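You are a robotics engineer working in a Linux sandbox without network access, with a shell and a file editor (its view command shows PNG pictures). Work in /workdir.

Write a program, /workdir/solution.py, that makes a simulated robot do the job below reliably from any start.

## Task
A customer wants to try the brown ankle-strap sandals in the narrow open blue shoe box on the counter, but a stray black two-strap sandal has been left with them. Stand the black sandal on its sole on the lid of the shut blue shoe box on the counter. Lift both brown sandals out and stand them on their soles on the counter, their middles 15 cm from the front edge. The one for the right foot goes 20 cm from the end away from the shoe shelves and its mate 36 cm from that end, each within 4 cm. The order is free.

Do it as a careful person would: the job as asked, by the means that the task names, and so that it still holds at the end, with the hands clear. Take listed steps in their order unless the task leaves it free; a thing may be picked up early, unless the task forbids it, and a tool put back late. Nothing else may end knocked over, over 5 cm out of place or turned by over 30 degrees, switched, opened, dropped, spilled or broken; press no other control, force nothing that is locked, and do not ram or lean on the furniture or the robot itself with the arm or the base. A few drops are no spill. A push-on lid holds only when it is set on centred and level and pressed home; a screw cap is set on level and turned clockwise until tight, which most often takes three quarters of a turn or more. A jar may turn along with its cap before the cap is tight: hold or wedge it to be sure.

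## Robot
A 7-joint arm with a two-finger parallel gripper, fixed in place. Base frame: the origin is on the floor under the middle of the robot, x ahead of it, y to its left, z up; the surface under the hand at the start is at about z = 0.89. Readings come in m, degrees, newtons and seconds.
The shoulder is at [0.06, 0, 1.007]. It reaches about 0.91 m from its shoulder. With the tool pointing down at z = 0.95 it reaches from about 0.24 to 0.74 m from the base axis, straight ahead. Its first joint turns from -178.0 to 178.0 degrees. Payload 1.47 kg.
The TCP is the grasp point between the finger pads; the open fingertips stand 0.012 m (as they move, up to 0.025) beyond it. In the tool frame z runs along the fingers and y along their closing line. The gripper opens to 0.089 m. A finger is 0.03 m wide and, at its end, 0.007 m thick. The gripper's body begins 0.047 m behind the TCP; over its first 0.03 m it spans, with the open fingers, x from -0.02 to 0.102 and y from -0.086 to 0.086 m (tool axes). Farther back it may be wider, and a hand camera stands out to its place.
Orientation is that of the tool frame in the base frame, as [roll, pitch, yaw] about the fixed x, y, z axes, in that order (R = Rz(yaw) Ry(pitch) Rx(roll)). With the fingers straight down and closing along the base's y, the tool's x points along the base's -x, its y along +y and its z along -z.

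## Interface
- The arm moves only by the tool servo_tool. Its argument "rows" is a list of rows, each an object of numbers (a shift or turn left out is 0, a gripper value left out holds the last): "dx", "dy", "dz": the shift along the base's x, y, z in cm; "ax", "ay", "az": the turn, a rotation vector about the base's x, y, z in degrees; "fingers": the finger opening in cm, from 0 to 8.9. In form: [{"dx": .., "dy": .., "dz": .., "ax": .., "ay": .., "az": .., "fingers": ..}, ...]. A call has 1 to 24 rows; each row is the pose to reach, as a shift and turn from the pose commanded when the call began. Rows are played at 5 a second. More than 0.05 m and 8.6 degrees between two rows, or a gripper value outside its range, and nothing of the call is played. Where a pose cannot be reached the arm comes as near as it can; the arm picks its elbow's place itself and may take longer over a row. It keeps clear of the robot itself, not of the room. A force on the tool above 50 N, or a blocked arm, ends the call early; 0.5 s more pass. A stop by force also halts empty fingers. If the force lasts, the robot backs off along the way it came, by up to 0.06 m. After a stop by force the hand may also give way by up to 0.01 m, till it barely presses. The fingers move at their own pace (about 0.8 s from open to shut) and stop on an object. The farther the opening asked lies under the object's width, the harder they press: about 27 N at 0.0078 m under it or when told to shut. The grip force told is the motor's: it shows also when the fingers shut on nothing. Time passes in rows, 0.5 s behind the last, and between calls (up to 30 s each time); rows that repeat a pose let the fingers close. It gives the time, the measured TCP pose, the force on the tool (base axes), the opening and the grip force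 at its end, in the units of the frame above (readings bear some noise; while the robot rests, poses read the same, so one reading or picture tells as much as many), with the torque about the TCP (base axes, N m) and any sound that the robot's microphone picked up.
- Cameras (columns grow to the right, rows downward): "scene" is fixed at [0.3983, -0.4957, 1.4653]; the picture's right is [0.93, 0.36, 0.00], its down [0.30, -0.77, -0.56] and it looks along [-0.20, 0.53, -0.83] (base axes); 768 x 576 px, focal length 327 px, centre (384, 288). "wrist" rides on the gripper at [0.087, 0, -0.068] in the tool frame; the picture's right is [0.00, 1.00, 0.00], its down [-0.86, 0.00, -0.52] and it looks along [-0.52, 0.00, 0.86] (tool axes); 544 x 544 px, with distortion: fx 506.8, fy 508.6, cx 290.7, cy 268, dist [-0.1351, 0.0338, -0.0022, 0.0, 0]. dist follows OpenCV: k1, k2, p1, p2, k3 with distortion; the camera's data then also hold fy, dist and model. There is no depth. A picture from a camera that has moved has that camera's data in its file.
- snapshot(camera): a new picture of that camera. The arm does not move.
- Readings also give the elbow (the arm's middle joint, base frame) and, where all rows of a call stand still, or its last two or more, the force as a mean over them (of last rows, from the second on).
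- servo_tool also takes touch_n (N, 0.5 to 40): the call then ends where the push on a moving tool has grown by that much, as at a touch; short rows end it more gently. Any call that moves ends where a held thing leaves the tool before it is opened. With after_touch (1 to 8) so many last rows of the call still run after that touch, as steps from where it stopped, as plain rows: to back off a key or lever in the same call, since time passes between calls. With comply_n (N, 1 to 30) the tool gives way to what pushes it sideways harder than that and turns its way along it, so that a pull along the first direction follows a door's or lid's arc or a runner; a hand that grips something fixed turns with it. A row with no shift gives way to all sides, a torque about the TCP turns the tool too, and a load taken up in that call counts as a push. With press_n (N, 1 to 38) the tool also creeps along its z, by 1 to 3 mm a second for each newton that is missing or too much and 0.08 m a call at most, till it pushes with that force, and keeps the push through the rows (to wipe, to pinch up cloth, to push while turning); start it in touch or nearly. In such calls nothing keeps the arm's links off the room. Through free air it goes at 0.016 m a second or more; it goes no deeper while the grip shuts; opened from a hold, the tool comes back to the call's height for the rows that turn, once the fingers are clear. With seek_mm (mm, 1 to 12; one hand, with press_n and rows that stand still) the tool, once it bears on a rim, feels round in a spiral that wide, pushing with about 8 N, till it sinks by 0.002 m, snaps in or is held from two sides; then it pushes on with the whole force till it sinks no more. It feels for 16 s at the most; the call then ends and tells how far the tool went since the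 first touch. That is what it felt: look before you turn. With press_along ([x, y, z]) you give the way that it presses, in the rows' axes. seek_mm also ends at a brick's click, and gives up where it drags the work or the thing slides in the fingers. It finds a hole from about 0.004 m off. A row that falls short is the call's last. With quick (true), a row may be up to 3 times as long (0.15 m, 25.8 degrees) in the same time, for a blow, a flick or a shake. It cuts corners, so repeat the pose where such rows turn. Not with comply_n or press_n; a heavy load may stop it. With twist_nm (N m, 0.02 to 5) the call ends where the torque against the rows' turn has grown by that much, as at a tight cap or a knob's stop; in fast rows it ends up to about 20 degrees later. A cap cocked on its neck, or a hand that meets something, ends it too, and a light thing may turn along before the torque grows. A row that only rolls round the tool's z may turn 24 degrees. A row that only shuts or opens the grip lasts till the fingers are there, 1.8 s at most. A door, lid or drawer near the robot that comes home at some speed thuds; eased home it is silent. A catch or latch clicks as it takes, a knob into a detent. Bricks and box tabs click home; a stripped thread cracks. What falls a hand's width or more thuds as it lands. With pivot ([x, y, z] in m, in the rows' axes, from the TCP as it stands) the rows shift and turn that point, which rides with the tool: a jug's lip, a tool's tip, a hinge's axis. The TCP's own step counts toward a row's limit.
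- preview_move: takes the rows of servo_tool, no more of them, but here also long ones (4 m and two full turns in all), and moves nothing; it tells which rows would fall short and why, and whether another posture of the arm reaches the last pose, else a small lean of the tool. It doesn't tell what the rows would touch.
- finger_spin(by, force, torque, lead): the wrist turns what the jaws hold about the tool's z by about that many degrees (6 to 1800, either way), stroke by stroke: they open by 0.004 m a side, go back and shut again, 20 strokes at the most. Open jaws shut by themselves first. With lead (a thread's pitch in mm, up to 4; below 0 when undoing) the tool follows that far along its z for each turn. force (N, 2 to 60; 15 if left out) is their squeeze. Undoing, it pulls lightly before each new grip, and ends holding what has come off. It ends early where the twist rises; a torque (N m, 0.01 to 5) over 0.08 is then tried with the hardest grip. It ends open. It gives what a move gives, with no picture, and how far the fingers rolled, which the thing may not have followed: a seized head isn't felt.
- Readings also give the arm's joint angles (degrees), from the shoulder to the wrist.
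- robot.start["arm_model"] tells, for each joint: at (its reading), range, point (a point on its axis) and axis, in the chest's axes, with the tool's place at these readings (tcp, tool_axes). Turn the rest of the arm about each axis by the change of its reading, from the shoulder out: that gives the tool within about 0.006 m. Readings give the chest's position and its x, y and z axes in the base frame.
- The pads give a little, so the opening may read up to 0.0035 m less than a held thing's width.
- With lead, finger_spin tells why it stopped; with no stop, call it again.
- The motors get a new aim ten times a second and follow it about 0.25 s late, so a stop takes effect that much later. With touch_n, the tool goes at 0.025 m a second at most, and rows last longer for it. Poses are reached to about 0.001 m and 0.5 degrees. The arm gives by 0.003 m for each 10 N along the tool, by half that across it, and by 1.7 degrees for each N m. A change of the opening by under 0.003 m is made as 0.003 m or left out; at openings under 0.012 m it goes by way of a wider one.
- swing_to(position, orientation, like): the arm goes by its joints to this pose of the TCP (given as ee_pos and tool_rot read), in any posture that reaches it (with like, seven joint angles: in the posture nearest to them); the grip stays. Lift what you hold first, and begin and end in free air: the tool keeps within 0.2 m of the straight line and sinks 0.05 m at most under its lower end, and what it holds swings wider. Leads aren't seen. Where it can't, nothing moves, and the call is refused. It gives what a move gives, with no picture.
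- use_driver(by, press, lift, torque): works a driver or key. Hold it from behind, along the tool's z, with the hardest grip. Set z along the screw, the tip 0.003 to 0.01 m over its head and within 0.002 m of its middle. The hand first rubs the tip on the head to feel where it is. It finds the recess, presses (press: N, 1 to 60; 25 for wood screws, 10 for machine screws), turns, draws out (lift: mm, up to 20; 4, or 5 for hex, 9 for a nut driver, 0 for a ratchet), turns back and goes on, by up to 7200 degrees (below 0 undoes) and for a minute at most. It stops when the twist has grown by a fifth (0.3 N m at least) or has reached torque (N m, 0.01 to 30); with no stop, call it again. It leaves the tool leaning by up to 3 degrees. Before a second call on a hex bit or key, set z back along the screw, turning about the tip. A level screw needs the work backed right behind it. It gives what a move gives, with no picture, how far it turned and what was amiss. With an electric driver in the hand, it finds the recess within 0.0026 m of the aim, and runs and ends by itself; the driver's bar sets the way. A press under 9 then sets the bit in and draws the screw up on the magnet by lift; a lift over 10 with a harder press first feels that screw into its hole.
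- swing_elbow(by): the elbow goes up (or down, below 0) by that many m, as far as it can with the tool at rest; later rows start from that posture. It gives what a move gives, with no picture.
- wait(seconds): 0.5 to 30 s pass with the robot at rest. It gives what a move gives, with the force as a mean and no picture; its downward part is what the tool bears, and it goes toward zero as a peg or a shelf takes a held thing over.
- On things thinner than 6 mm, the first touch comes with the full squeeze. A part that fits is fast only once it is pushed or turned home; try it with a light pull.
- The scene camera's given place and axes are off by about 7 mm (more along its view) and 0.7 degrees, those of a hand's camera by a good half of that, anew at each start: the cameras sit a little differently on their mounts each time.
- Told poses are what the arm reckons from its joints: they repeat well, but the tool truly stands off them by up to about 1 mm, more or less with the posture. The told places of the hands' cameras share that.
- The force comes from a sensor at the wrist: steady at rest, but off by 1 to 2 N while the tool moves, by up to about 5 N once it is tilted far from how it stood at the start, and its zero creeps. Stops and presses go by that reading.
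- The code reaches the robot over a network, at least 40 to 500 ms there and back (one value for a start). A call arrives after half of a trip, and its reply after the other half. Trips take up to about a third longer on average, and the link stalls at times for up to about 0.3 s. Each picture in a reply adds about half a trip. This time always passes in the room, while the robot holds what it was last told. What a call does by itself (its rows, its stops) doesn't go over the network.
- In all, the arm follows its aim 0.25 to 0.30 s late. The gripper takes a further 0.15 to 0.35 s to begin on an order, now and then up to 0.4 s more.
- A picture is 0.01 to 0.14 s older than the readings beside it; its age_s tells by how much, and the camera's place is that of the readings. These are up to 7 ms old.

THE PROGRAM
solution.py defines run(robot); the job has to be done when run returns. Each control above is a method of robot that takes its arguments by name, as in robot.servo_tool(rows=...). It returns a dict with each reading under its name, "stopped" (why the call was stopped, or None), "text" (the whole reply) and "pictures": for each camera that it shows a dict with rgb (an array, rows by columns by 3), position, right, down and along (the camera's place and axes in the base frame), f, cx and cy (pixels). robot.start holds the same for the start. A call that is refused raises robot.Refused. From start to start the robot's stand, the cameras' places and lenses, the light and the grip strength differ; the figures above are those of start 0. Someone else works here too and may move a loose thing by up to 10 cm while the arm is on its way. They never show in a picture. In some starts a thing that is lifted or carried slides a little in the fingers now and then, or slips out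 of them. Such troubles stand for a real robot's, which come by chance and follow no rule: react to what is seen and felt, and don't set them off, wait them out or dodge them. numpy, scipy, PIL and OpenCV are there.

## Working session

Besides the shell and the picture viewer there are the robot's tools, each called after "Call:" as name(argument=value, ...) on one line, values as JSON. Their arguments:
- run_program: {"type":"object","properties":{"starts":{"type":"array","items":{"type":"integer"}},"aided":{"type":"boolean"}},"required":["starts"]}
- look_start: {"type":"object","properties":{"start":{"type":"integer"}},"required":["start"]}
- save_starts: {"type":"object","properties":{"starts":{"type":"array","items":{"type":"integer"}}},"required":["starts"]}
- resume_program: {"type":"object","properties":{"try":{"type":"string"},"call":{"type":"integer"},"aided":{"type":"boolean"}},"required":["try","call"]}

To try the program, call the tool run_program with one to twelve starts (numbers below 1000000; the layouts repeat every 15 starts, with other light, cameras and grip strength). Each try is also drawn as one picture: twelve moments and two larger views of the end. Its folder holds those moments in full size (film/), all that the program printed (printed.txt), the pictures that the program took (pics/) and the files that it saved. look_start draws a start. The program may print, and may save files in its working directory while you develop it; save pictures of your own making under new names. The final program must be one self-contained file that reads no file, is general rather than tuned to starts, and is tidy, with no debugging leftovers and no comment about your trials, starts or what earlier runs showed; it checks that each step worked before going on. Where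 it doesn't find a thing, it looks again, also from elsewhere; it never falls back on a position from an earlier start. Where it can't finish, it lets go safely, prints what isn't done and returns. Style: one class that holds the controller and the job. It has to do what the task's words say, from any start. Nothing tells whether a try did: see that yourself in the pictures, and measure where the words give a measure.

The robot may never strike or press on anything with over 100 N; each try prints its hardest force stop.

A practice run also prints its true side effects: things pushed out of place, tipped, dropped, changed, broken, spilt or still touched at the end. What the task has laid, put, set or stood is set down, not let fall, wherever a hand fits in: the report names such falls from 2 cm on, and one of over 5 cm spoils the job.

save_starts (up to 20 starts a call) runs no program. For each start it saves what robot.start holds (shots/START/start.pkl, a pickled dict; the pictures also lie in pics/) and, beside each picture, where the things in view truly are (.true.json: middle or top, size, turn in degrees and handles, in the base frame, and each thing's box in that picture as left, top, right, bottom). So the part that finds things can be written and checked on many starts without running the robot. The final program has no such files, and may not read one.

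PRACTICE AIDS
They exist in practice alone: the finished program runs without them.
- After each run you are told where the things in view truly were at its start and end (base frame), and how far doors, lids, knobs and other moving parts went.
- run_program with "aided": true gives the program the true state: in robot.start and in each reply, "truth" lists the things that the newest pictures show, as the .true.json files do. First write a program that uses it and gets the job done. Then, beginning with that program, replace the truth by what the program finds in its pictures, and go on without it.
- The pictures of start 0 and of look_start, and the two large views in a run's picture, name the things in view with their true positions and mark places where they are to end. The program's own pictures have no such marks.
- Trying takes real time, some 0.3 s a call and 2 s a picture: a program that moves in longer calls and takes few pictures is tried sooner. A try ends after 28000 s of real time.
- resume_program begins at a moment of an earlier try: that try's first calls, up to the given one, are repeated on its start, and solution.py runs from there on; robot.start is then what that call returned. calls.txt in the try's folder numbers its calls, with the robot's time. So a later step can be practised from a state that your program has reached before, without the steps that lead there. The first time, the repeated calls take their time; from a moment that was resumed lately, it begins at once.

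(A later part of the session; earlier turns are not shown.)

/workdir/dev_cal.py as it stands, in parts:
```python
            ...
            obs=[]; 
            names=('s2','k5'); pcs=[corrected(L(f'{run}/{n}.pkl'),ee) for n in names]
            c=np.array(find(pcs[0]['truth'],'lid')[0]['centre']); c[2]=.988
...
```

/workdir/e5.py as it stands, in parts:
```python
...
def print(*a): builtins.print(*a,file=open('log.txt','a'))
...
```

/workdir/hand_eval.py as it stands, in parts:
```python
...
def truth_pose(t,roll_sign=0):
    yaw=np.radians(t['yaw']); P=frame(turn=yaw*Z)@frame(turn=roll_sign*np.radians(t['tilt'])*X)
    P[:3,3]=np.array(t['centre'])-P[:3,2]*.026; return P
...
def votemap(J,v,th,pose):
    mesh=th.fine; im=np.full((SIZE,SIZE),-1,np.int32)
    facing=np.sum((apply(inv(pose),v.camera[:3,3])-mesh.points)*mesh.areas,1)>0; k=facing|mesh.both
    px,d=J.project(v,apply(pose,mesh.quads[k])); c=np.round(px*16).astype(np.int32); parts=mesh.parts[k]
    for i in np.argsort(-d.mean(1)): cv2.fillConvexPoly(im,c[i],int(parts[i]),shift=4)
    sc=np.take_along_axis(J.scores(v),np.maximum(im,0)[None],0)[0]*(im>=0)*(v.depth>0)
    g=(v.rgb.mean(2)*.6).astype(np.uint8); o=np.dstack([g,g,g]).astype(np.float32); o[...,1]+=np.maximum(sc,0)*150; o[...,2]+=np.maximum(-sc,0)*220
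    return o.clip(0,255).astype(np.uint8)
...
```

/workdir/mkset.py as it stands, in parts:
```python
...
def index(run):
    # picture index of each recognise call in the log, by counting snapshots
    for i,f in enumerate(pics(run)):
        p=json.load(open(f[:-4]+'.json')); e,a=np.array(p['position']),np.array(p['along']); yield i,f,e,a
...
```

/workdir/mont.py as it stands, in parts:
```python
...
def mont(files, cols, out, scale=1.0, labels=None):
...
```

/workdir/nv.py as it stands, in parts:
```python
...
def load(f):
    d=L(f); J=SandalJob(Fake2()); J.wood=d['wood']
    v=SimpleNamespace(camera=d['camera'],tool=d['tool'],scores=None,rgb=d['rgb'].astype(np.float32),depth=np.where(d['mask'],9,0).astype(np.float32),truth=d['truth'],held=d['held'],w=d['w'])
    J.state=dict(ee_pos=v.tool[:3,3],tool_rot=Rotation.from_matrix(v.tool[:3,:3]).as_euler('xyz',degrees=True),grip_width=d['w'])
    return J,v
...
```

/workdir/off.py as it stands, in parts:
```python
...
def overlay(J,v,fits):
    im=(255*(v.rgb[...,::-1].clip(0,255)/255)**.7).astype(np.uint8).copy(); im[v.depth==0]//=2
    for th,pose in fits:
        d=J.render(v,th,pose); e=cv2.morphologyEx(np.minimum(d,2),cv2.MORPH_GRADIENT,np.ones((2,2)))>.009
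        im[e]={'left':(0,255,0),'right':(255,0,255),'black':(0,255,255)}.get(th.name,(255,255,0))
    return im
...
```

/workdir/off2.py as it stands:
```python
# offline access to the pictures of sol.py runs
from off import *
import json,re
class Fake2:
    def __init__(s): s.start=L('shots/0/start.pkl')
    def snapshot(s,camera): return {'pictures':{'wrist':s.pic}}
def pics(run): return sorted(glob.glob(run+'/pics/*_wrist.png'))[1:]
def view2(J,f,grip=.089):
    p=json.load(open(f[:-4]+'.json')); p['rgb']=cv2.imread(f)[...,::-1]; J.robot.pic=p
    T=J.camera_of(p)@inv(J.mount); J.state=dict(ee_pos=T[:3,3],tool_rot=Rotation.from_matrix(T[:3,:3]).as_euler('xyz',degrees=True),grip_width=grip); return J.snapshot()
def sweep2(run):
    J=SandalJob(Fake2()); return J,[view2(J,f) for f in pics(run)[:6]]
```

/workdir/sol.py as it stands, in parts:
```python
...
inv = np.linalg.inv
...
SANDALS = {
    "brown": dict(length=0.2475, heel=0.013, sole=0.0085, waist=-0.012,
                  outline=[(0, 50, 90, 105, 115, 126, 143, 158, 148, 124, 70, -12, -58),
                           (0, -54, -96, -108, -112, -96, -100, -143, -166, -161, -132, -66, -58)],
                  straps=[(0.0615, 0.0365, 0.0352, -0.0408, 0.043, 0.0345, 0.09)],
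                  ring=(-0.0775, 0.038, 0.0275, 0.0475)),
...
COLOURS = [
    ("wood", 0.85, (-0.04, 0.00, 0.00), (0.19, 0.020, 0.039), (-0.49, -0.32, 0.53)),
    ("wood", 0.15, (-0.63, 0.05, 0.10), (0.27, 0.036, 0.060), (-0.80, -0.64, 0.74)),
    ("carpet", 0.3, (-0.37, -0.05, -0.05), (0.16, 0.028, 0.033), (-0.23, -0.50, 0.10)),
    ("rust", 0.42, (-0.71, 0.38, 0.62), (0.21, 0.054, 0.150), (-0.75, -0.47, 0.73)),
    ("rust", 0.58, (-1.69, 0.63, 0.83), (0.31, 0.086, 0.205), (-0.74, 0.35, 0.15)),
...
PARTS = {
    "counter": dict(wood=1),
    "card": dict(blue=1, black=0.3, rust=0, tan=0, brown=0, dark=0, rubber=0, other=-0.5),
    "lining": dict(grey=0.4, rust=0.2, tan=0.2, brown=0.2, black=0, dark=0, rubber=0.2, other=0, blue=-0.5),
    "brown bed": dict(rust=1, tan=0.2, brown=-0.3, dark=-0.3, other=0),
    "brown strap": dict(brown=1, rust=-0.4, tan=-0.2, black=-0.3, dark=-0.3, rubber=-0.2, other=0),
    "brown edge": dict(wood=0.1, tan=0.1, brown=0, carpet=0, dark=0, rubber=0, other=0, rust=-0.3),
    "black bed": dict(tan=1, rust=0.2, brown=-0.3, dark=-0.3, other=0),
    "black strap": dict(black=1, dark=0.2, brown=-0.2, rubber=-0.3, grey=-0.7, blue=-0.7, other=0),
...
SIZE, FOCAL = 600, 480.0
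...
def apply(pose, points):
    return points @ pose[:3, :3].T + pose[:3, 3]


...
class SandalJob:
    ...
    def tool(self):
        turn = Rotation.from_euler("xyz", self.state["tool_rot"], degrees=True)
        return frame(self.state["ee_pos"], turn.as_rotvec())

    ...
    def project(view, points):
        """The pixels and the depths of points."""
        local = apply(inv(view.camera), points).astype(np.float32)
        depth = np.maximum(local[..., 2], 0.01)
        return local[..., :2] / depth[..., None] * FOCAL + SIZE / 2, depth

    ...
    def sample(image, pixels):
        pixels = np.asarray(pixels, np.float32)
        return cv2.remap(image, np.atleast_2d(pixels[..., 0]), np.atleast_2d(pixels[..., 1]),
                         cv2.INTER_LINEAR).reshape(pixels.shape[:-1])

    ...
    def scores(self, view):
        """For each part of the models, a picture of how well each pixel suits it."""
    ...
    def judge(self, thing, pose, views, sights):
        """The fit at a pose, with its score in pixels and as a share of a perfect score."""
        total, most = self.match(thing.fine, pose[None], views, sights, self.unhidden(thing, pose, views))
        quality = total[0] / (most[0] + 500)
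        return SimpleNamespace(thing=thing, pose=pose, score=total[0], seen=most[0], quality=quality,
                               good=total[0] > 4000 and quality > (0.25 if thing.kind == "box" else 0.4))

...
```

View /workdir/v/a.jpg

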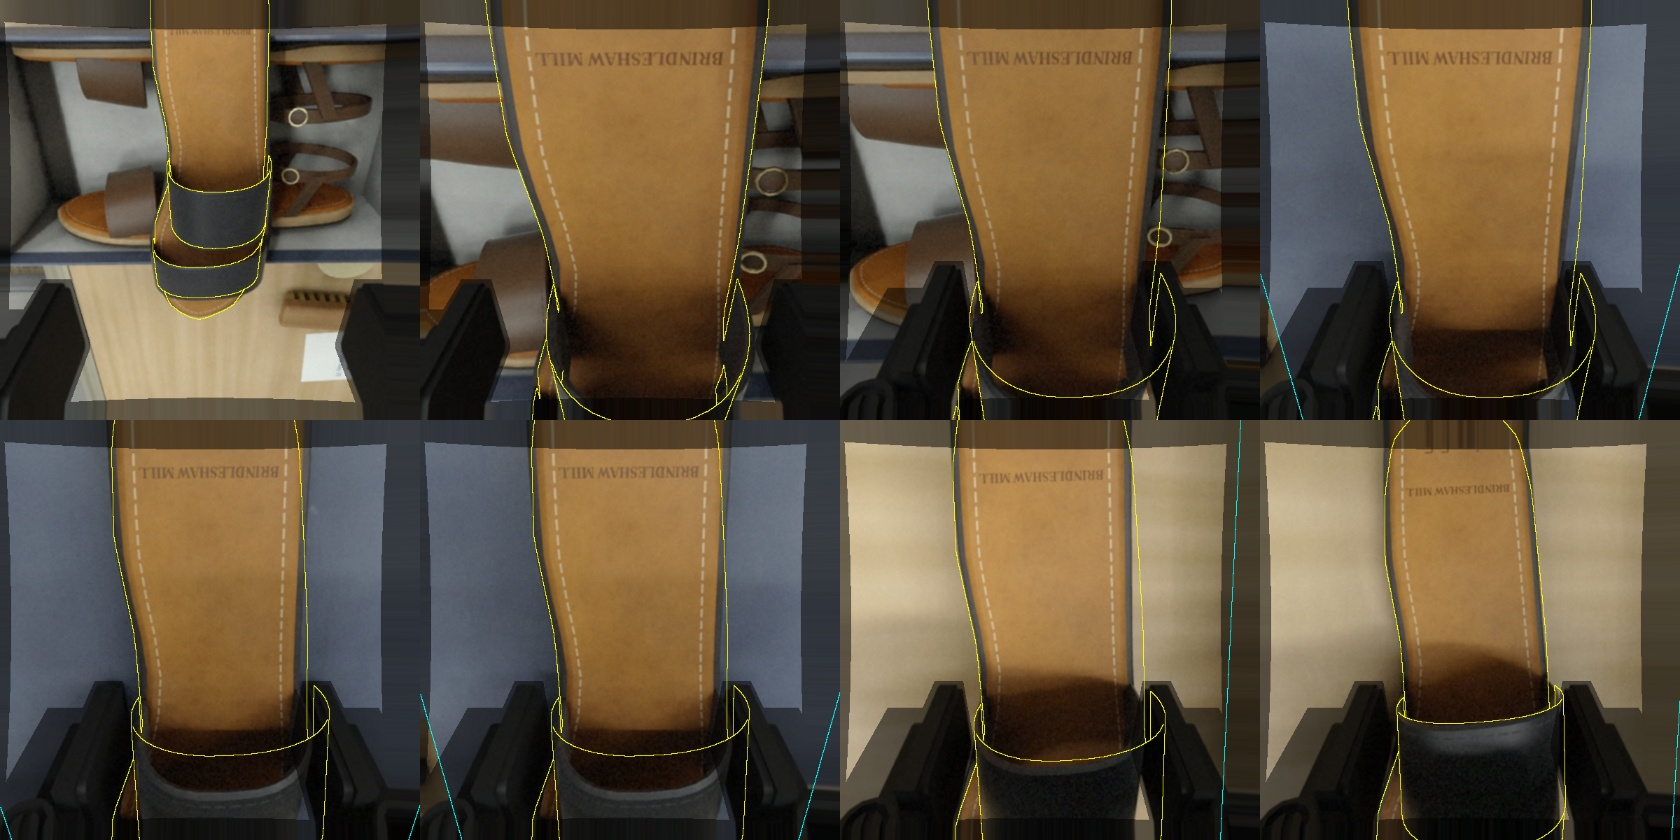

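```bash
cd /workdir; export OMP_NUM_THREADS=1 OPENBLAS_NUM_THREADS=1; grep -h -A3 "fingers 0 0.0[56]" runs/01[3-9]_*/log.txt | grep watch | sed -n 1,200p | awk 'NR%2==1' | cut -c1-150 | head -60; ls runs/01[3-9]_*/n15.pkl | wc -l
```

```text
  watch w62.0 q 0.50 0.63 SLID [1.6 7.7] old  [ 0.  -1.5  2.2 -0.1  1.6] new [612.3 191.6 150.5] y-136 t7 ERR [ 1.9 -1.   1.5 -0.8  7.4]
  watch w60.8 q 0.45 0.63 SLID [ 1.  10.1] old  [-2.2 -0.7  2.6  0.5 -0. ] new [609.4 188.8 149.9] y-138 t10 ERR [ 1.4 -2.9  1.9 -2.3  9.3]
  watch w60.5 q 0.64 0.68  [1.3 1. ] old  [-2.  -5.3 -4.9 -0.3 -5.6] new [848.3 191.5 149.3] y134 t1 ERR [-1.5 -5.9 -5.7 -0.9 -5.5]
  watch w61.5 q 0.48 0.67 SLID [3.7 6.3] old  [-0.  -1.1  0.8  0.2  2.2] new [601.8 188.  149. ] y-135 t7 ERR [ 0.2 -1.6 -2.  -1.3  6.7]
  watch w60.9 q 0.59 0.76 SLID [2.5 4.6] old  [ 0.5 -0.6  3.2  0.7  0.7] new [605.  193.8 151. ] y-136 t4 ERR [ 0.6  1.3  3.  -0.2  4.2]
  watch w62.4 q 0.44 0.67 SLID [7. 1.] old  [-3.2 -0.8  4.6 -0.1  1.9] new [605.7 192.7 144.6] y-135 t2 ERR [-3.  -1.1 -2.4 -0.4  2.1]
  watch w61.2 q 0.50 0.74 SLID [3.4 8.1] old  [-2.4  1.   3.2 -0.1  1.3] new [606.1 195.4 147.8] y-134 t9 ERR [-1.1  3.   0.8  0.7  8.8]
  watch w61.2 q 0.66 0.68  [0.5 1.8] old  [-1.6  0.5 -1.1  1.2 -8.8] new [843.4 194.  148.8] y134 t2 ERR [-2.2 -0.6 -1.2  1.  -7.1]
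  watch w58.8 q 0.59 0.68 SLID [2.  1.7] old  [1.6 1.1 3.7 0.5 3.8] new [1076.   156.2   51.7] y138 t4 ERR [ 2.7 -0.2  3.7 -0.   3.1]
  watch w61.2 q 0.49 0.70 SLID [4.8 9.9] old  [ 0.4 -1.5  2.4  0.4  1.3] new [607.4 190.1 149.3] y-139 t10 ERR [ 0.3 -3.3  1.3 -2.5 10.2]
  watch w60.0 q 0.49 0.69 SLID [5.5 7.5] old  [ 1.1 -0.6  2.8 -0.6  1.9] new [604.9 194.9 150.5] y-135 t7 ERR [-0.5  1.5  1.5  0.2  7.5]
  watch w62.9 q 0.50 0.65 SLID [2.5 6.6] old  [-1.7 -1.8  4.  -0.3  2.6] new [607.  193.6 150.2] y-135 t8 ERR [-0.3 -0.3  2.2 -0.   7.7]
  watch w60.1 q 0.57 0.77 SLID [5.8 2.3] old  [ 1.2 -1.   3.9 -0.4  0.6] new [603.5 192.8 146.9] y-136 t2 ERR [-1.6  1.2 -0.1 -0.7  0.8]
  watch w61.9 q 0.50 0.72 SLID [4.3 5.6] old  [ 0.1 -0.4  3.9 -0.4  0.4] new [603.7 191.4 147.3] y-136 t5 ERR [-0.7 -1.5  1.3 -1.3  5.5]
  watch w60.7 q 0.52 0.68 SLID [4.4 2.9] old  [-1.1 -0.6  2.6  0.5  0.8] new [608.1 191.  145.6] y-137 t3 ERR [ 1.6 -2.1 -1.4 -0.5  3.3]
  watch w62.0 q 0.54 0.80 SLID [7.7 3.3] old  [-1.6 -0.3  1.9 -0.5  1.4] new [604.7 191.1 144.4] y-136 t4 ERR [-4.7 -0.6 -4.6 -0.8  3.8]
  watch w63.6 q 0.54 0.74 SLID [2.8 4.9] old  [-2.7  0.6  2.8 -0.2  3.3] new [604.9 191.5 149.4] y-136 t6 ERR [-2.3  0.5  0.4 -1.4  6.1]
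  watch w59.6 q 0.59 0.78 SLID [4.6 4.1] old  [ 1.6 -0.1  3.  -0.1  0.5] new [604.  193.5 149.6] y-136 t4 ERR [-0.7  1.7  1.6 -0.7  3.6]
  watch w60.0 q 0.50 0.74 SLID [ 7.1 12.3] old  [ 0.2 -0.6  2.6 -0.2  1.2] new [604.6 195.  151. ] y-133 t12 ERR [-0.9  2.6  3.   1.9 11.7]
  watch w60.8 q 0.56 0.66 SLID [2.7 0.7] old  [1.5 0.4 2.7 1.2 1.8] new [606.6 190.9 149.2] y-135 t3 ERR [ 1.5 -0.8  0.2  1.   1.7]
  watch w61.5 q 0.52 0.64 SLID [1.4 7.9] old  [-0.8 -0.6  1.5 -0.8  1.4] new [614.5 190.6 150. ] y-135 t9 ERR [ 2.2 -1.1 -0.  -0.9  8.7]
  watch w62.1 q 0.59 0.82 SLID [7.5 2.6] old  [-2.7 -0.7  2.  -0.4  0.8] new [603.5 192.6 144.8] y-136 t3 ERR [-5.9 -0.6 -4.2 -0.8  3.2]
  watch w62.7 q 0.54 0.74 SLID [3. 5.] old  [-1.7 -0.6  3.4 -0.1  0.2] new [605.6 190.5 148.8] y-136 t5 ERR [-0.9 -1.2  0.8 -1.3  4.2]
  watch w62.4 q 0.58 0.80 SLID [4.9 9.1] old  [-3.3 -0.2  1.4  0.1  1.4] new [605.3 194.4 150.8] y-135 t10 ERR [-4.1  1.2 -0.2 -0.4 10. ]
  watch w61.6 q 0.64 0.74 SLID [1.3 0.5] old  [ 0.3 -7.1 -5.7 -1.  -3.6] new [845.4 192.7 149.2] y135 t1 ERR [-0.8 -6.8 -5.8 -1.1 -3.4]
  watch w61.2 q 0.44 0.64 SLID [2.1 8.7] old  [-1.5 -1.4  3.2  0.3  1.3] new [644.4 192.4 147.8] y-147 t10 ERR [ 2.4 -2.2  0.8 -2.5  9.6]
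  watch w60.8 q 0.46 0.66 SLID [3.6 3.4] old  [-0.1  0.7  3.3 -0.1  0.7] new [608.9 190.  148.7] y-135 t4 ERR [-1.2  0.4  0.7 -0.4  3.9]
  watch w59.6 q 0.49 0.73 SLID [5.  3.8] old  [ 0.8  0.3  3.7 -0.   1.5] new [607.9 193.  146.3] y-136 t5 ERR [-0.1  0.  -0.7 -1.   4.8]
  watch w60.7 q 0.60 0.78 SLID [2.9 9. ] old  [-1.1 -1.4  2.4 -0.3  2.3] new [610.  192.5 148.7] y-134 t10 ERR [1.1 0.1 0.7 1.  9.7]
  watch w60.7 q 0.73 0.74  [0.3 1.1] old  [ 0.8  1.7  1.9  0.8 -9.8] new [849.  194.  149.7] y-46 t1 ERR [ 1.   2.3  1.7  0.5 -9.1]
  watch w60.9 q 0.54 0.74 SLID [6.7 5.3] old  [ 0.5 -1.5  0.6  0.2  1.8] new [782.  179.7 146.1] y166 t7 ERR [-1.7 -4.2 -2.9  0.1  6.8]
  watch w62.8 q 0.49 0.77 SLID [7.9 3.3] old  [-1.2 -0.5  4.3 -0.1  1. ] new [602.5 191.3 144.6] y-136 t4 ERR [-4.  -0.4 -2.4 -0.7  4.1]
  watch w60.9 q 0.47 0.65 SLID [ 0.9 11.7] old  [-1.7 -0.5  2.5 -0.3  0.4] new [613.4 190.9 149.1] y-136 t12 ERR [ 3.4 -0.1  1.1 -0.9 12. ]
  watch w61.5 q 0.49 0.76 SLID [4.5 2.6] old  [ 0.7 -1.   2.2  0.2  1.2] new [601.5 194.  148. ] y-135 t2 ERR [-2.2  0.9 -1.   0.4  1.6]
  watch w60.9 q 0.50 0.70 SLID [2.7 2.6] old  [ 0.1 -0.9  4.1 -0.2  2.1] new [607.  193.6 147.7] y-136 t4 ERR [ 0.6 -0.1  1.7 -0.7  4. ]
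  watch w61.6 q 0.55 0.72 SLID [4.8 4.4] old  [ 1.2 -0.8  2.3 -0.2  1.3] new [605.9 192.8 147.2] y-136 t5 ERR [ 0.5 -1.1 -1.8 -0.9  4.4]
  watch w61.9 q 0.50 0.67 SLID [1.2 3.3] old  [-1.9  0.1  2.8 -0.2  2.1] new [609.4 194.1 149.9] y-136 t4 ERR [-0.   1.   1.9 -0.5  4.2]
  watch w62.4 q 0.61 0.85 SLID [5.9 3.4] old  [-1.2 -0.6  2.5 -0.3  0.2] new [605.3 192.9 144.6] y-136 t3 ERR [-2.9 -0.1 -2.4 -0.8  3.4]
  watch w60.9 q 0.48 0.68 SLID [4.6 9.4] old  [-1.1  0.   1.9 -0.2  0.7] new [609.8 193.7 151.5] y-135 t10 ERR [-0.3  2.7  2.5  0.1  8.7]
  watch w61.5 q 0.60 0.71 SLID [1.5 5.9] old  [ 0.3 -1.7 -0.8  0.   0.6] new [605.5 191.8 150.2] y-136 t6 ERR [ 1.7 -1.4 -1.8 -1.4  6.4]
  watch w63.2 q 0.50 0.74 SLID [2.6 6.8] old  [ 2.4  0.3 -0.6  0.3  0. ] new [345.3 205.1  61.8] y126 t177 ERR [ 1.8 -0.7 -2.2 -1.4  3.7]
  watch w61.2 q 0.55 0.70 SLID [2.3 2.1] old  [-0.6 -0.8  1.5  0.6  0.6] new [607.6 189.6 147.5] y-136 t2 ERR [-0.4 -2.5 -0.5 -0.1  2.1]
  watch w61.2 q 0.55 0.71 SLID [4.6 6.3] old  [ 1.3 -0.9  3.  -0.5  0.9] new [606.9 192.  146.6] y-136 t7 ERR [ 0.9 -2.  -0.4 -1.2  6.7]
37
```

```bash
cd /workdir; export OMP_NUM_THREADS=1 OPENBLAS_NUM_THREADS=1; cat nv.py; python3 - <<'E'
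import pickle
p=pickle.load(open('runs/018_start24/n15.pkl','rb')); print([t for t in p['truth'] if 'black' in t['name']])
p=pickle.load(open('runs/018_start24/n26.pkl','rb')); print([t for t in p['truth'] if 'walnut' in t['name']])
E
```

```text
# close views saved by the dev logger
from hand_eval import *
from off2 import Fake2
def load(f):
    d=L(f); J=SandalJob(Fake2()); J.wood=d['wood']
    v=SimpleNamespace(camera=d['camera'],tool=d['tool'],scores=None,rgb=d['rgb'].astype(np.float32),depth=np.where(d['mask'],9,0).astype(np.float32),truth=d['truth'],held=d['held'],w=d['w'])
    J.state=dict(ee_pos=v.tool[:3,3],tool_rot=Rotation.from_matrix(v.tool[:3,:3]).as_euler('xyz',degrees=True),grip_width=d['w'])
    return J,v
if __name__=='__main__':
    ims=[]
    for f in ['runs/013_start30/n13.pkl','runs/013_start30/n14.pkl','runs/011_start25/n14.pkl','runs/011_start26/n14.pkl']:
        J,v=load(f); th=J.things['black']; t=[t for t in v.truth if 'black two' in t['name']][0]; P=truth_pose(t)
        print(f,t['tilt'],J.judge(th,P,[v],[v.depth]).quality)
        ims+=[overlay(J,v,[(th,P)]),votemap(J,v,th,P)]
    mont(ims,4,'v/a.jpg')
[{'name': 'black two-strap sandal', 'centre': [0.475, -0.248, 1.038], 'size': [0.235, 0.079, 0.051], 'yaw': -135.0, 'tilt': 0, 'foot_top_z': [1.012, 1.064]}]
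[{'name': 'walnut ankle-strap sandal', 'centre': [0.445, -0.277, 0.931], 'size': [0.251, 0.082, 0.052], 'yaw': 135.0, 'tilt': 88, 'foot_top_z': [0.878, 0.985]}, {'name': 'walnut ankle-strap sandal', 'centre': [0.505, -0.219, 1.056], 'size': [0.251, 0.082, 0.052], 'yaw': 136.0, 'tilt': 87, 'foot_top_z': [1.002, 1.11]}]
```

```bash
cd /workdir; export OMP_NUM_THREADS=1 OPENBLAS_NUM_THREADS=1; cat hand_eval.py; cat > t.py <<'E'
from nv import *
ims=[]
PAL={'wood':(120,200,230),'carpet':(100,140,140),'rust':(0,0,255),'tan':(0,160,255),'brown':(40,70,110),'black':(255,255,255),'blue':(255,0,0),'grey':(150,150,150),'dark':(0,0,0),'rubber':(0,255,0),'other':(255,0,255)}
def classes(J,v):
    tones=J.tones(v.rgb).reshape(-1,3).T; ch=[]
    for _,share,mean,spread,(a,b,c) in COLOURS:
        cov=np.array([[1,a,b],[a,1,c],[b,c,1]])*np.outer(spread,spread); w=inv(np.linalg.cholesky(cov))
        off=np.square(w@(tones-np.array(mean)[:,None])).sum(0); ch.append(share*np.linalg.det(w)/(1+off/5)**4)
    ch=np.array(ch); ch/=ch.sum(0); return (ch.T@np.array([PAL[c[0]] for c in COLOURS])).reshape(SIZE,SIZE,3).astype(np.uint8)
if __name__=='__main__':
  for f in ['runs/018_start24/n15.pkl','runs/018_start25/n19.pkl','runs/019_start26/n15.pkl','runs/019_start27/n15.pkl']:
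    if not glob.glob(f): continue
    J,v=load(f); th=J.things['black']; t=[t for t in v.truth if 'black two' in t['name']][0]; P=truth_pose(t)
    print(f,v.held,t['tilt'],J.judge(th,P,[v],[v.depth]).quality)
    ims+=[overlay(J,v,[(th,P)]),votemap(J,v,th,P),classes(J,v)]
  mont(ims,3,'v/a.jpg')
E
python3 t.py; cp t.py cls.py
```

```text
from off import *
def truth_pose(t,roll_sign=0):
    yaw=np.radians(t['yaw']); P=frame(turn=yaw*Z)@frame(turn=roll_sign*np.radians(t['tilt'])*X)
    P[:3,3]=np.array(t['centre'])-P[:3,2]*.026; return P
def cases(r):
    J,S=setup(r); out=[]
    for n,name,sg in (('k2','black',0),('k3','black',0),('k4','black',0),('A0','left',1),('A1','left',1),('A2','left',1),('B0','right',-1),('B1','right',-1),('B2','right',-1)):
        v=view(J,n); key='black two' if name=='black' else 'walnut ankle'
        T=[t for t in v.truth if key in t['name']]
        if not T: continue
        tcp=v.tool[:3,3]+ (v.tool[:3,2]*.1 if n[1]=='0' or n=='k2' else 0)
        if n in('A0','B0'): T=sorted(T,key=lambda t:sg*(np.array(t['centre'])@U))[:1]
        t=min(T,key=lambda t:np.linalg.norm(tcp-t['centre']))
        P=max((truth_pose(t,s) for s in (1,-1)),key=lambda P:sg*(P[:3,2]@U)) if sg else truth_pose(t)
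        out.append((n,name,v,P,t))
    return J,out
def votemap(J,v,th,pose):
    mesh=th.fine; im=np.full((SIZE,SIZE),-1,np.int32)
    facing=np.sum((apply(inv(pose),v.camera[:3,3])-mesh.points)*mesh.areas,1)>0; k=facing|mesh.both
    px,d=J.project(v,apply(pose,mesh.quads[k])); c=np.round(px*16).astype(np.int32); parts=mesh.parts[k]
    for i in np.argsort(-d.mean(1)): cv2.fillConvexPoly(im,c[i],int(parts[i]),shift=4)
    sc=np.take_along_axis(J.scores(v),np.maximum(im,0)[None],0)[0]*(im>=0)*(v.depth>0)
    g=(v.rgb.mean(2)*.6).astype(np.uint8); o=np.dstack([g,g,g]).astype(np.float32); o[...,1]+=np.maximum(sc,0)*150; o[...,2]+=np.maximum(-sc,0)*220
    return o.clip(0,255).astype(np.uint8)
if __name__=='__main__':
    J,C=cases(RUNS[3]); ims=[]
    for n,name,v,P,t in C:
        if n in('k3','A1','A2'):
            th=J.things[name]; J.held=th; J.state=dict(ee_pos=v.tool[:3,3],tool_rot=Rotation.from_matrix(v.tool[:3,:3]).as_euler('xyz',degrees=True))
            f=J.refine(th,P,[v],[v.depth]); print(n,t['tilt'],J.judge(th,P,[v],[v.depth]).quality,f.quality,err(J,f,v.truth))
            ims+=[overlay(J,v,[(th,P)]),votemap(J,v,th,P),votemap(J,v,th,f.pose)]
    mont(ims,3,'v/a.jpg')
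runs/018_start24/n15.pkl black 0 0.5140703206200511
runs/019_start26/n15.pkl black 0 0.5762788439841844
runs/019_start27/n15.pkl black 0 0.5338873620492237
```

View /workdir/v/a.jpg

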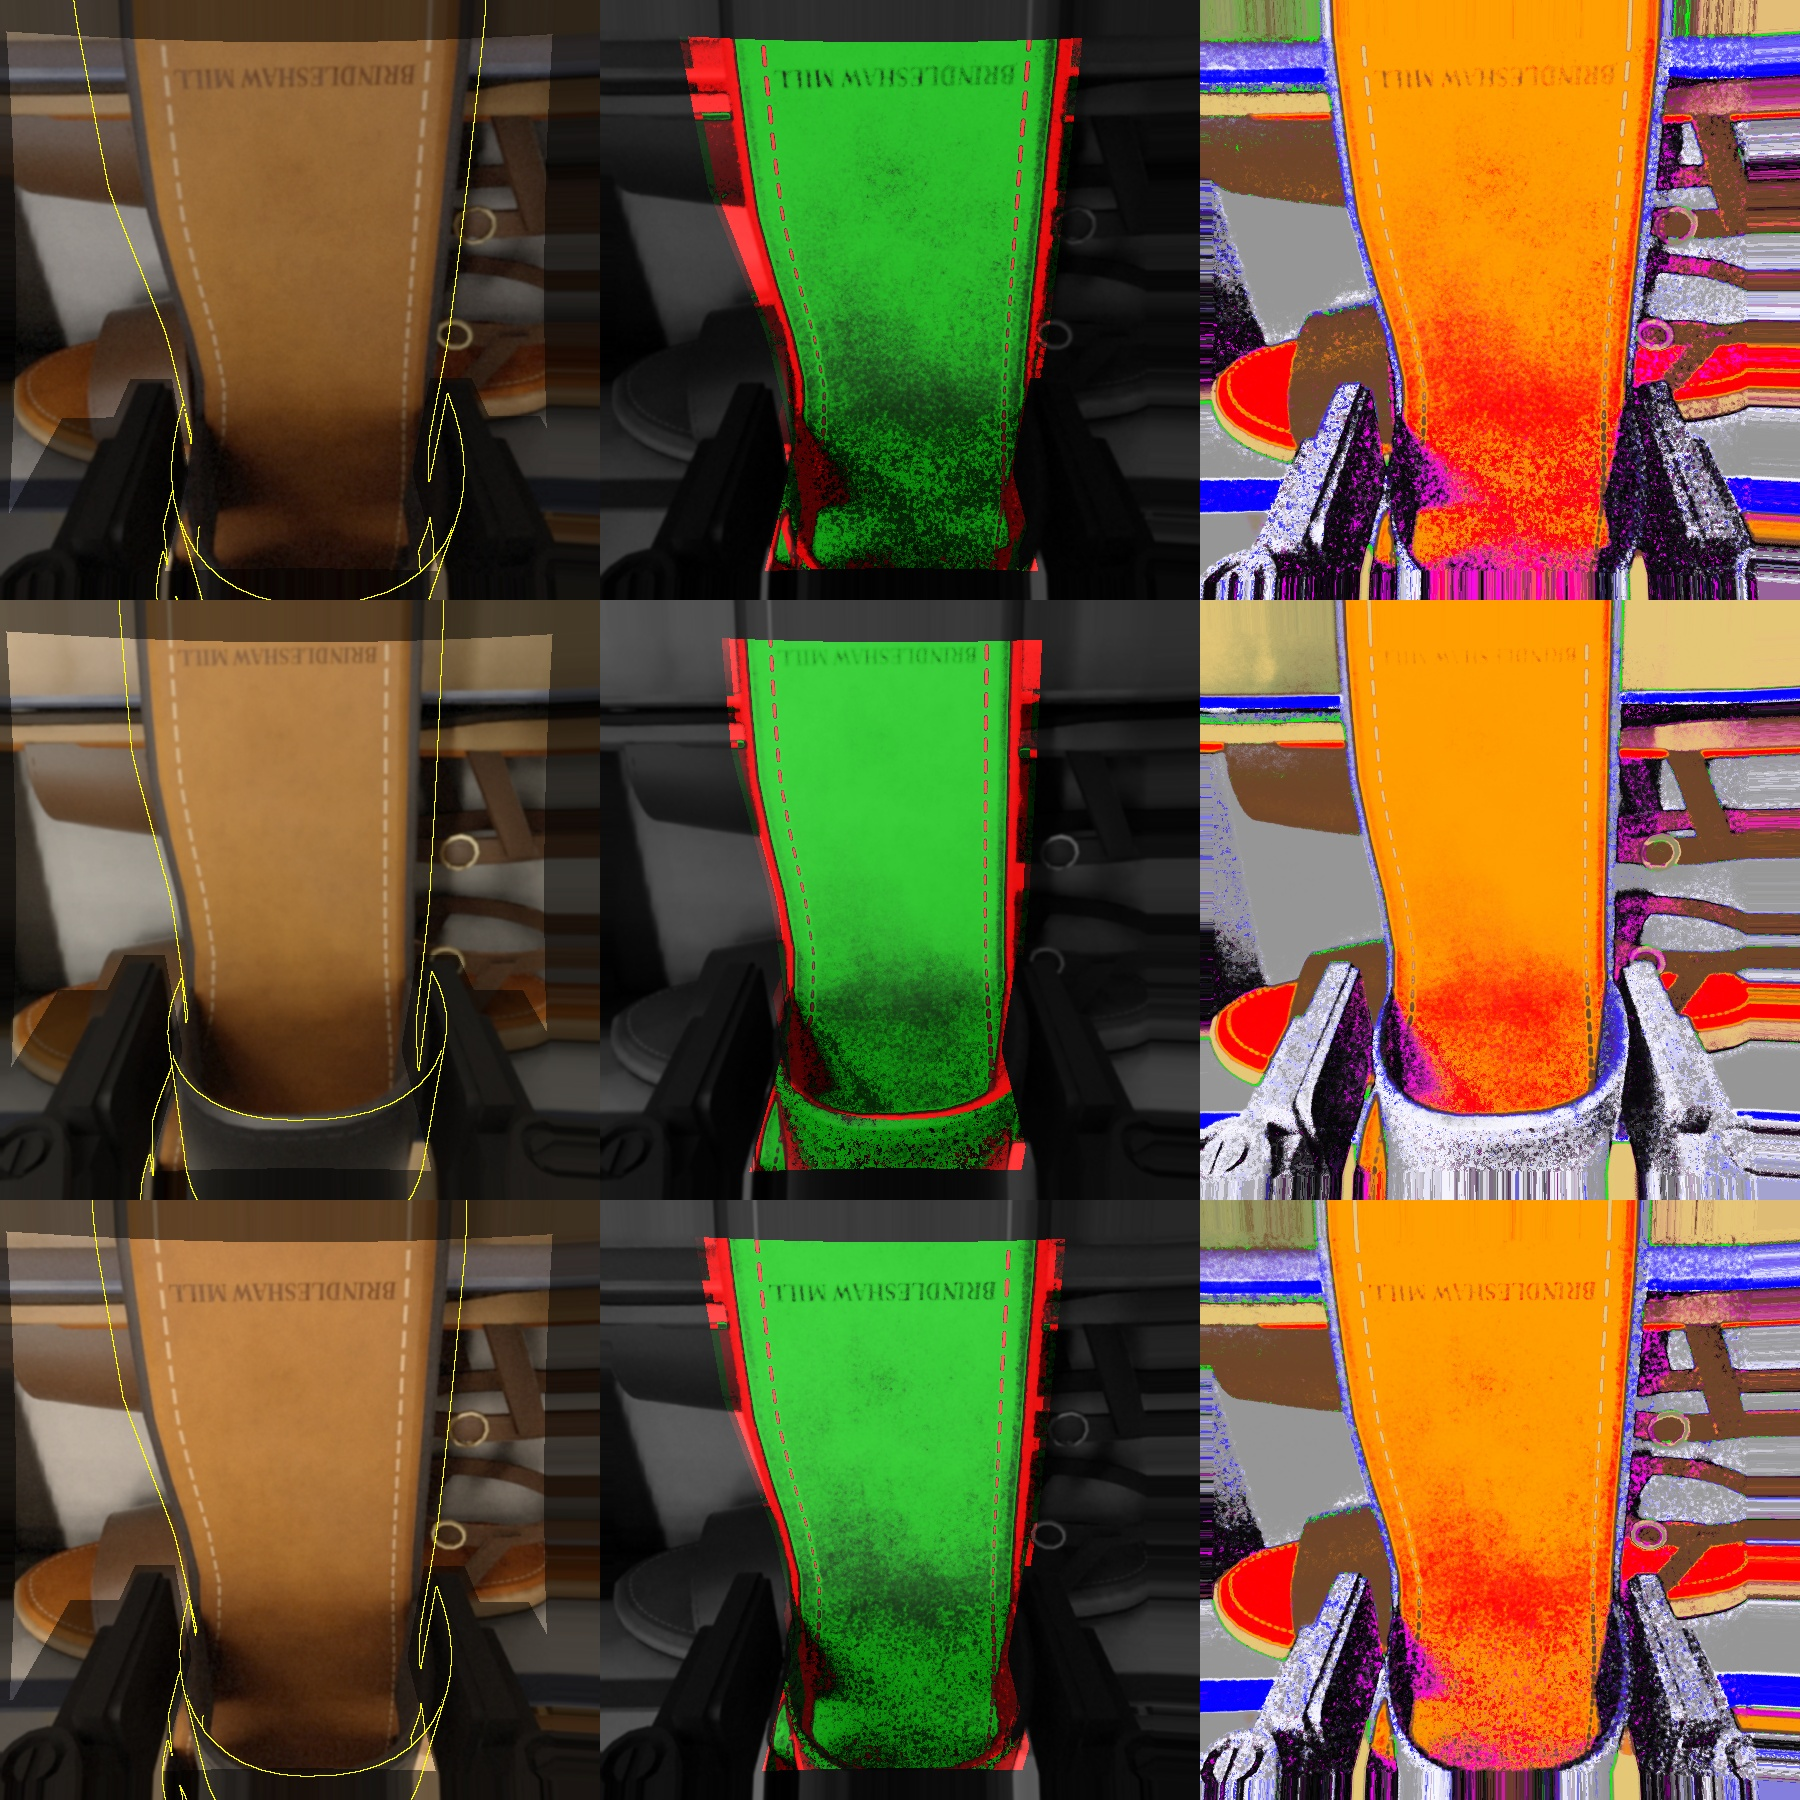

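```bash
cd /workdir; cat shape_fit2.py; ls -d runs/01[1-9]_* | wc -l; for r in runs/013_start30 runs/018_start24 runs/019_start26; do ls $r/n*.pkl | head -20 | xargs -n1 basename | tr '\n' ' '; echo; done; head -c 600 runs/019_start26/pics/017_wrist.json; ls runs/019_start26/pics | head -30
```

```text
from hand_eval import *
import copy
cv2.setNumThreads(1)
kind=sys.argv[1]
SETS=[]
def tp(t,sg):
    return max((truth_pose(t,s) for s in (1,-1)),key=lambda P:sg*(P[:3,2]@U))
for r in RUNS[::2] if kind=='black' else RUNS[::3]:
    J,S=setup(r); del S
    def add(n,name,P,free):
        v=view(J,n) if isinstance(n,str) else n; J.scores(v); v.rgb=None
        SETS.append(SimpleNamespace(J=J,n=name,v=v,P0=P,pose=P,free=free,tag=n if isinstance(n,str) else v.tag))
    if kind=='black':
        for n in ('k0','k1','k2','k3','k4','k5'):
            v=view(J,n); v.tag=n; t=[t for t in v.truth if 'black two' in t['name']][0]
            if t['tilt']<=1: add(v,'black',truth_pose(t),.007)
    else:
        for n in ('A1','A2','B1','B2','e0','e1','e2'):
            v=view(J,n); v.tag=n; T=[t for t in v.truth if 'walnut ankle' in t['name']]
            if n[0]=='e':
                T.sort(key=lambda t:np.array(t['centre'])@U)
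                if len(T)==2: add(v,'right',truth_pose(T[0]),.007); add(v,'left',truth_pose(T[1]),.007)
            else:
                t=min(T,key=lambda t:np.linalg.norm(v.tool[:3,3]-t['centre'])); add(v,'left' if n[0]=='A' else 'right',tp(t,1 if n[0]=='A' else -1),.02)
print(len(SETS))
def rebuild(J,n):
    t=J.things[n]; return J.new_sandal(n,t.kind,t.side)
def repose():
    out={}
    for s in SETS:
        th=rebuild(s.J,s.n); vs,si=[s.v],[s.v.depth]; sh=s.J.unhidden(th,s.pose,vs); C=frame(.026*Z)
        sig=np.array([.0007]*3+[s.free]*3); most=s.J.match(th.fine,s.pose[None],vs,si,sh)[1][0]; s.w=1/np.sqrt(most)
        mv=lambda t:s.P0@C@frame(t[...,:3],t[...,3:])@inv(C)
        b=s.J.maximise(lambda t:s.J.match(th.fine,mv(t),vs,si,sh)[0]/most-.004*np.sum((t/sig)**2,1),sig,10,48); s.pose=mv(b)
        s.near=cv2.dilate(s.J.render(s.v,th,s.pose),np.ones((3,3)))
        out.setdefault(s.tag+s.n[0],[]).append(np.r_[b[:3]*1e3,np.degrees(b[3:]),s.J.judge(th,s.pose,vs,si).quality])
    for k,v in out.items(): print('   ',k,np.mean(v,0).round(2))
def total():
    tot=0; M={}
    for s in SETS:
        t=s.J.things[s.n]
        if s.n not in M: M[s.n]=s.J.mesh(s.J.sandal_patches(t.kind,.002),t.side)
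        m=M[s.n]; px,d=s.J.project(s.v,apply(s.pose,m.points))
        tot+=s.w*s.J.match(m,s.pose[None],[s.v],[s.v.depth],[d<s.J.sample(s.near,px)+.005])[0][0]
    return tot
d=SANDALS[kind]; d['straps']=[list(x) for x in d['straps']]
if d['ring']: d['ring']=list(d['ring'])
P=[(d,q,.001 if q!='border' else .0005) for q in ('length','border')]
for st in d['straps']: P+=[(st,i,.001 if i<6 else .015) for i in range(7)]
if d['ring']: P+=[(d['ring'],i,.001) for i in range(4)]
P+=[(OUTLINE,(j,i),.003) for j in range(2) for i in range(1,12)]+[(OUTLINE,(slice(None),i),.006) for i in (0,12)]
for it in range(6):
    repose()
    for o,k,h in P:
        x=copy.copy(o[k]); f=[]
        for e in (-1,0,1): o[k]=x+e*h; f.append(total())
        c=f[0]+f[2]-2*f[1]; e=np.clip((f[0]-f[2])/(2*c),-1,1) if c<0 else np.sign(f[2]-f[0])
        o[k]=x+e*h
    print(it,total(),{q:np.round(v,4).tolist() for q,v in d.items() if v is not None})
    print((OUTLINE*1000).round().astype(int).tolist(),flush=True)
repose()
50
n13.pkl n14.pkl n15.pkl n16.pkl n17.pkl n24.pkl n25.pkl n26.pkl n27.pkl n28.pkl n35.pkl n36.pkl n37.pkl n38.pkl n39.pkl 
n100.pkl n101.pkl n102.pkl n103.pkl n104.pkl n108.pkl n109.pkl n110.pkl n111.pkl n112.pkl n113.pkl n114.pkl n115.pkl n116.pkl n117.pkl n118.pkl n119.pkl n120.pkl n121.pkl n122.pkl 
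n13.pkl n14.pkl n15.pkl n16.pkl n17.pkl n24.pkl n25.pkl n26.pkl n27.pkl n28.pkl n35.pkl n36.pkl n37.pkl n41.pkl n42.pkl n43.pkl n44.pkl n45.pkl 
{"position": [0.4693, -0.3959, 1.2338], "right": [-0.3961, -0.8133, -0.4263], "down": [-0.8634, 0.4879, -0.1285], "along": [0.3125, 0.3172, -0.8954], "f": 506.8, "cx": 290.7, "cy": 268.0, "fy": 508.6, "dist": [-0.1351, 0.0338, -0.0022, 0.0, 0], "model": "radial", "age_s": 0.021}000_scene.json
000_scene.png
000_wrist.json
000_wrist.png
002_wrist.json
002_wrist.png
005_wrist.json
005_wrist.png
007_wrist.json
007_wrist.png
009_wrist.json
009_wrist.png
012_wrist.json
012_wrist.png
014_wrist.json
014_wrist.png
017_wrist.json
017_wrist.png
019_wrist.json
019_wrist.png
022_wrist.json
022_wrist.png
025_wrist.json
025_wrist.png
027_wrist.json
027_wrist.png
029_wrist.json
029_wrist.png
033_wrist.json
033_wrist.png
```

```bash
cd /workdir; export OMP_NUM_THREADS=1 OPENBLAS_NUM_THREADS=1; cat > t.py <<'E'
from nv import *
# bed edges along the sandal, from views at several distances, for assumed bed heights
def edges(J,v,P,h,xs):
    out=[]
    ys=np.arange(-.05,.05,.0002)
    sc=J.scores(v)[list(PARTS).index('black bed')]
    for x in xs:
        pts=np.c_[np.full(len(ys),x),ys,np.full(len(ys),h)]; px,d=J.project(v,apply(P,pts))
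        ok=(J.sample(v.depth,px)>8)&(abs(px-300).max(1)<299); s=J.sample(sc,px)
        c=np.r_[0,np.cumsum(s)]; M=c[None]-c[:,None]; a,b=np.unravel_index(np.triu(M).argmax(),M.shape)
        out.append((ys[a]*1e3,ys[min(b,len(ys)-1)]*1e3) if b>a+50 and ok[max(a-5,0):b+5].all() else (np.nan,np.nan))
    return np.array(out)
xs=np.array([-.11,-.1,-.09,-.08,-.07,-.06,-.05,-.04,-.03,-.02,.085,.095,.105])
D={}
for run in sorted(glob.glob('runs/01[3-9]_*')):
    for n in ('n13','n14','n15'):
        f=f'{run}/{n}.pkl'
        if not glob.glob(f): continue
        J,v=load(f); T=[t for t in v.truth if 'black two' in t['name']]
        if not T or T[0]['tilt']>0: continue
        P=truth_pose(T[0])
        for h in (.006,.010,.014): D.setdefault((n=='n13',h),[]).append(edges(J,v,P,h,xs))
np.set_printoptions(precision=1)
import warnings; warnings.simplefilter('ignore')
print(xs*1e3)
for k,e in sorted(D.items()):
    e=np.array(e); print(k,len(e),'width',np.nanmedian(e[...,1]-e[...,0],0),'\n            mid',np.nanmedian(e.mean(2),0))
sh=SANDALS['black']; ph=np.arccos(-2*xs/sh['length'])/np.pi
o,i=[np.interp(ph,np.linspace(0,1,13),y)*sh['length'] for y in np.array(sh['outline'])]; print('model',o-i-2,(o+i)/2)
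E
python3 t.py
```

```text
[-110. -100.  -90.  -80.  -70.  -60.  -50.  -40.  -30.  -20.   85.   95.  105.]
(False, 0.006) 67 width [ nan  nan  nan 52.6 53.9 55.2 55.  54.4 53.4 53.8  nan  nan  nan] 
            mid [nan nan nan 0.3 0.4 0.9 1.3 2.3 3.5 4.6 nan nan nan]
(False, 0.01) 67 width [ nan  nan  nan 50.1 51.6 52.6 52.6 51.8 51.  51.4  nan  nan  nan] 
            mid [nan nan nan 0.3 0.5 1.1 1.6 2.7 3.7 4.7 nan nan nan]
(False, 0.014) 67 width [ nan  nan  nan 47.9 49.  49.9 49.8 49.  48.4 49.   nan  nan  nan] 
            mid [nan nan nan 0.3 0.7 1.2 1.7 2.7 3.8 4.6 nan nan nan]
(True, 0.006) 38 width [ nan 41.6 48.4 51.2 52.4 72.4 53.6 53.  52.2 52.4 11.8 55.  43.2] 
            mid [ nan -1.6 -1.6 -0.1 -0.2  0.   1.1  2.2  3.4  4.4 22.3 -4.9 -6.4]
(True, 0.01) 38 width [ nan 41.  47.2 50.  51.2 59.9 52.4 51.8 51.2 51.2 44.2 49.8 35.7] 
            mid [ nan -1.5 -1.4 -0.1 -0.1  0.2  1.1  2.2  3.4  4.4  4.9 -5.1 -7. ]
(True, 0.014) 38 width [ nan 40.4 46.6 49.  50.2 51.1 51.2 50.6 50.  50.2 13.2 45.6 26.6] 
            mid [ nan -1.2 -1.1 -0.2 -0.1 -0.1  1.1  2.1  3.3  4.3 17.3 -5.5 -7.6]
model [27.3 42.3 46.6 49.6 50.6 51.5 51.  50.3 49.7 49.7 55.8 49.1 37.4] [ 0.1  0.2  0.4  0.5  0.7  0.9  1.9  3.   4.   4.2 -3.6 -4.5 -5.8]
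```

```bash
cd /workdir; export OMP_NUM_THREADS=1 OPENBLAS_NUM_THREADS=1; python3 - <<'E'
exec(open('t.py').read().split("xs=np.array")[0])
xs=np.array([-.08,-.07,-.06,-.05,-.04,-.03,-.02]); np.set_printoptions(precision=1)
for run in sorted(glob.glob('runs/01[3-9]_*'))[-16:]:
    for n in ('n14','n15'):
        f=f'{run}/{n}.pkl'
        if not glob.glob(f): continue
        J,v=load(f); T=[t for t in v.truth if 'black two' in t['name']]
        if not T: continue
        P=truth_pose(T[0]); e=edges(J,v,P,.014,xs); cam=apply(inv(P),v.camera[:3,3]); tl=apply(inv(P),v.tool[:3,3])
        print(run[5:],n,T[0]['tilt'],e[:,1]-e[:,0],'cam',cam*1e3,'tool',tl*1e3,'mount',(inv(v.tool)@v.camera)[:3,3]*1e3)
E
```

```text
017_start18 n14 0 [ nan 48.6 49.4 49.8 49.  48.2 48.6] cam [-81.1   6.9  85.2] tool [ 5.2  4.  19.6] mount [ 85.3  -0.9 -66.9]
017_start18 n15 1 [ nan 42.8 43.6 43.8 43.  42.6  nan] cam [-79.7   7.5  86.1] tool [ 6.2  3.6 20.7] mount [ 85.   -0.8 -66.7]
017_start19 n14 0 [ nan 49.6 50.4 50.6 49.8 49.  49. ] cam [-80.8   4.3  90.6] tool [ 4.   4.2 20.9] mount [ 84.8  -1.3 -69.7]
017_start19 n15 0 [ nan 43.8 44.6 44.6 44.  43.2 43. ] cam [-80.9   3.7  92.2] tool [ 4.1  4.  22.3] mount [ 85.1  -1.2 -69.7]
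017_start20 n14 0 [48.8 49.8 50.8 50.8 49.8 49.2 49.8] cam [-75.6   4.5 102.5] tool [ 3.5  4.2 20.6] mount [ 92.2  -1.4 -66.8]
017_start20 n15 0 [41.8 42.6 43.6 43.4 43.  42.4 42.4] cam [-74.4   4.  103.8] tool [ 4.7  3.5 22.3] mount [ 92.   -1.7 -66.7]
017_start21 n14 0 [ nan 49.8 50.6 50.8 49.8 49.2 49.2] cam [-82.2   0.4  83.1] tool [ 5.2  2.5 20. ] mount [ 86.9  -0.3 -63.8]
017_start21 n15 0 [ nan 42.8 43.6 43.8 43.2 42.2  nan] cam [-82.3   0.1  84.4] tool [ 5.2  2.2 21.6] mount [ 86.9  -0.1 -63.6]
017_start22 n14 0 [ nan 49.6 50.2 50.2 49.6 48.6 49. ] cam [-82.8   0.6  85.9] tool [ 4.   2.6 20. ] mount [ 87.2  -0.3 -65.5]
017_start22 n15 0 [ nan 44.4 45.  45.2 44.4 43.4  nan] cam [-82.    0.7  88.2] tool [ 4.3  2.5 22. ] mount [ 87.   -0.3 -65.3]
018_start23 n14 0 [ nan 49.2 59.2 50.  49.4 48.8 49. ] cam [-64.    3.4  96.7] tool [ 5.4  3.9 20.7] mount [ 80.7   0.1 -63.9]
018_start23 n15 0 [ nan 44.6 45.4 45.6 45.  44.4 44.4] cam [-62.6   2.1  99.1] tool [ 6.9  2.9 23.1] mount [ 80.8  -0.1 -63.8]
018_start24 n14 0 [ nan 49.2 50.  50.2 49.4 48.8 49. ] cam [-82.5   4.7  82.8] tool [ 5.7  4.1 19.7] mount [ 87.9  -0.2 -63.4]
018_start24 n15 0 [ nan 53.8 43.2 43.4 42.6 42.   nan] cam [-82.3   3.3  84.2] tool [ 5.7  2.8 21.5] mount [ 87.7  -0.3 -63.2]
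018_start26 n14 0 [ nan 50.2 62.6 51.4 50.4 49.8 49.8] cam [-68.7   0.3 103.2] tool [ 4.1  1.7 21.1] mount [ 85.3   1.6 -68.9]
018_start26 n15 0 [ nan 44.4 71.2 45.2 44.6 43.8 43.6] cam [-67.2   1.3 105.2] tool [ 5.5  2.7 22.9] mount [ 85.7   1.4 -68.7]
018_start27 n14 0 [48.6 49.6 50.4 50.4 49.8 49.  49.2] cam [-85.6  -0.8  87.8] tool [ 3.2  1.1 20. ] mount [ 88.6   0.8 -68. ]
018_start27 n15 1 [43.4 44.4 45.  45.  44.6 43.8 44. ] cam [-85.4   0.8  89.7] tool [ 2.8  2.8 21.4] mount [ 88.2   0.4 -68.3]
018_start28 n14 0 [ nan 49.6 66.2 50.6 49.8 49.2 49. ] cam [-63.4   4.5 104.4] tool [ 6.4  2.8 20. ] mount [ 83.   -1.5 -71.4]
018_start28 n15 0 [ nan 44.  57.4 45.  44.4 43.6 43.6] cam [-62.7   4.7 105.8] tool [ 7.5  3.1 21.4] mount [ 83.4  -1.8 -71.4]
018_start29 n14 0 [49.  50.2 50.8 51.  50.2 49.6 49.4] cam [-52.5   1.4 105. ] tool [ 7.1  2.7 18.4] mount [ 85.5  -1.6 -61. ]
018_start29 n15 0 [ nan 45.  45.8 45.8 45.2 44.6 44.4] cam [-51.2   1.6 107. ] tool [ 8.3  2.8 20.3] mount [ 85.4  -1.2 -61.3]
019_start24 n14 0 [ nan 49.2 50.  50.2 49.4 63.8 62. ] cam [-83.3   5.2  82. ] tool [ 5.3  4.  19.3] mount [ 87.9  -0.1 -63.6]
019_start24 n15 1 [ nan 54.4 43.4 43.4 42.6 42.   nan] cam [-82.8   5.2  83.8] tool [ 5.1  3.1 20.8] mount [ 87.6  -0.1 -63.3]
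019_start25 n14 0 [47.2 48.2 49.  49.2 48.2 47.8  nan] cam [-86.2   6.1  81.2] tool [ 3.5  3.  18.3] mount [ 89.2   2.8 -63.7]
019_start25 n15 0 [41.8 42.8 43.4 43.4 42.6  nan  nan] cam [-86.7   5.7  81.4] tool [ 3.7  1.6 18.2] mount [ 89.8   4.  -64.2]
019_start26 n14 0 [ nan 49.8  nan 51.  50.  49.4 49.6] cam [-67.1   4.8 101.4] tool [ 5.2  3.  19.8] mount [ 85.1   1.6 -68.1]
019_start26 n15 0 [ nan 43.4  nan 44.6 43.8 43.2 43. ] cam [-66.4   4.1 102. ] tool [ 6.2  2.5 20.2] mount [ 85.1   1.8 -68.6]
019_start27 n14 0 [48.6 49.8 50.6 50.6 50.  49.2 49.4] cam [-85.6   1.1  87.8] tool [ 3.   0.6 19.8] mount [ 88.4   0.6 -68.3]
019_start27 n15 0 [43.  52.6 44.8 44.8 44.2 43.4 43.6] cam [-85.8   2.3  89.9] tool [ 2.8  2.5 22.1] mount [ 88.2   0.2 -68.2]
```

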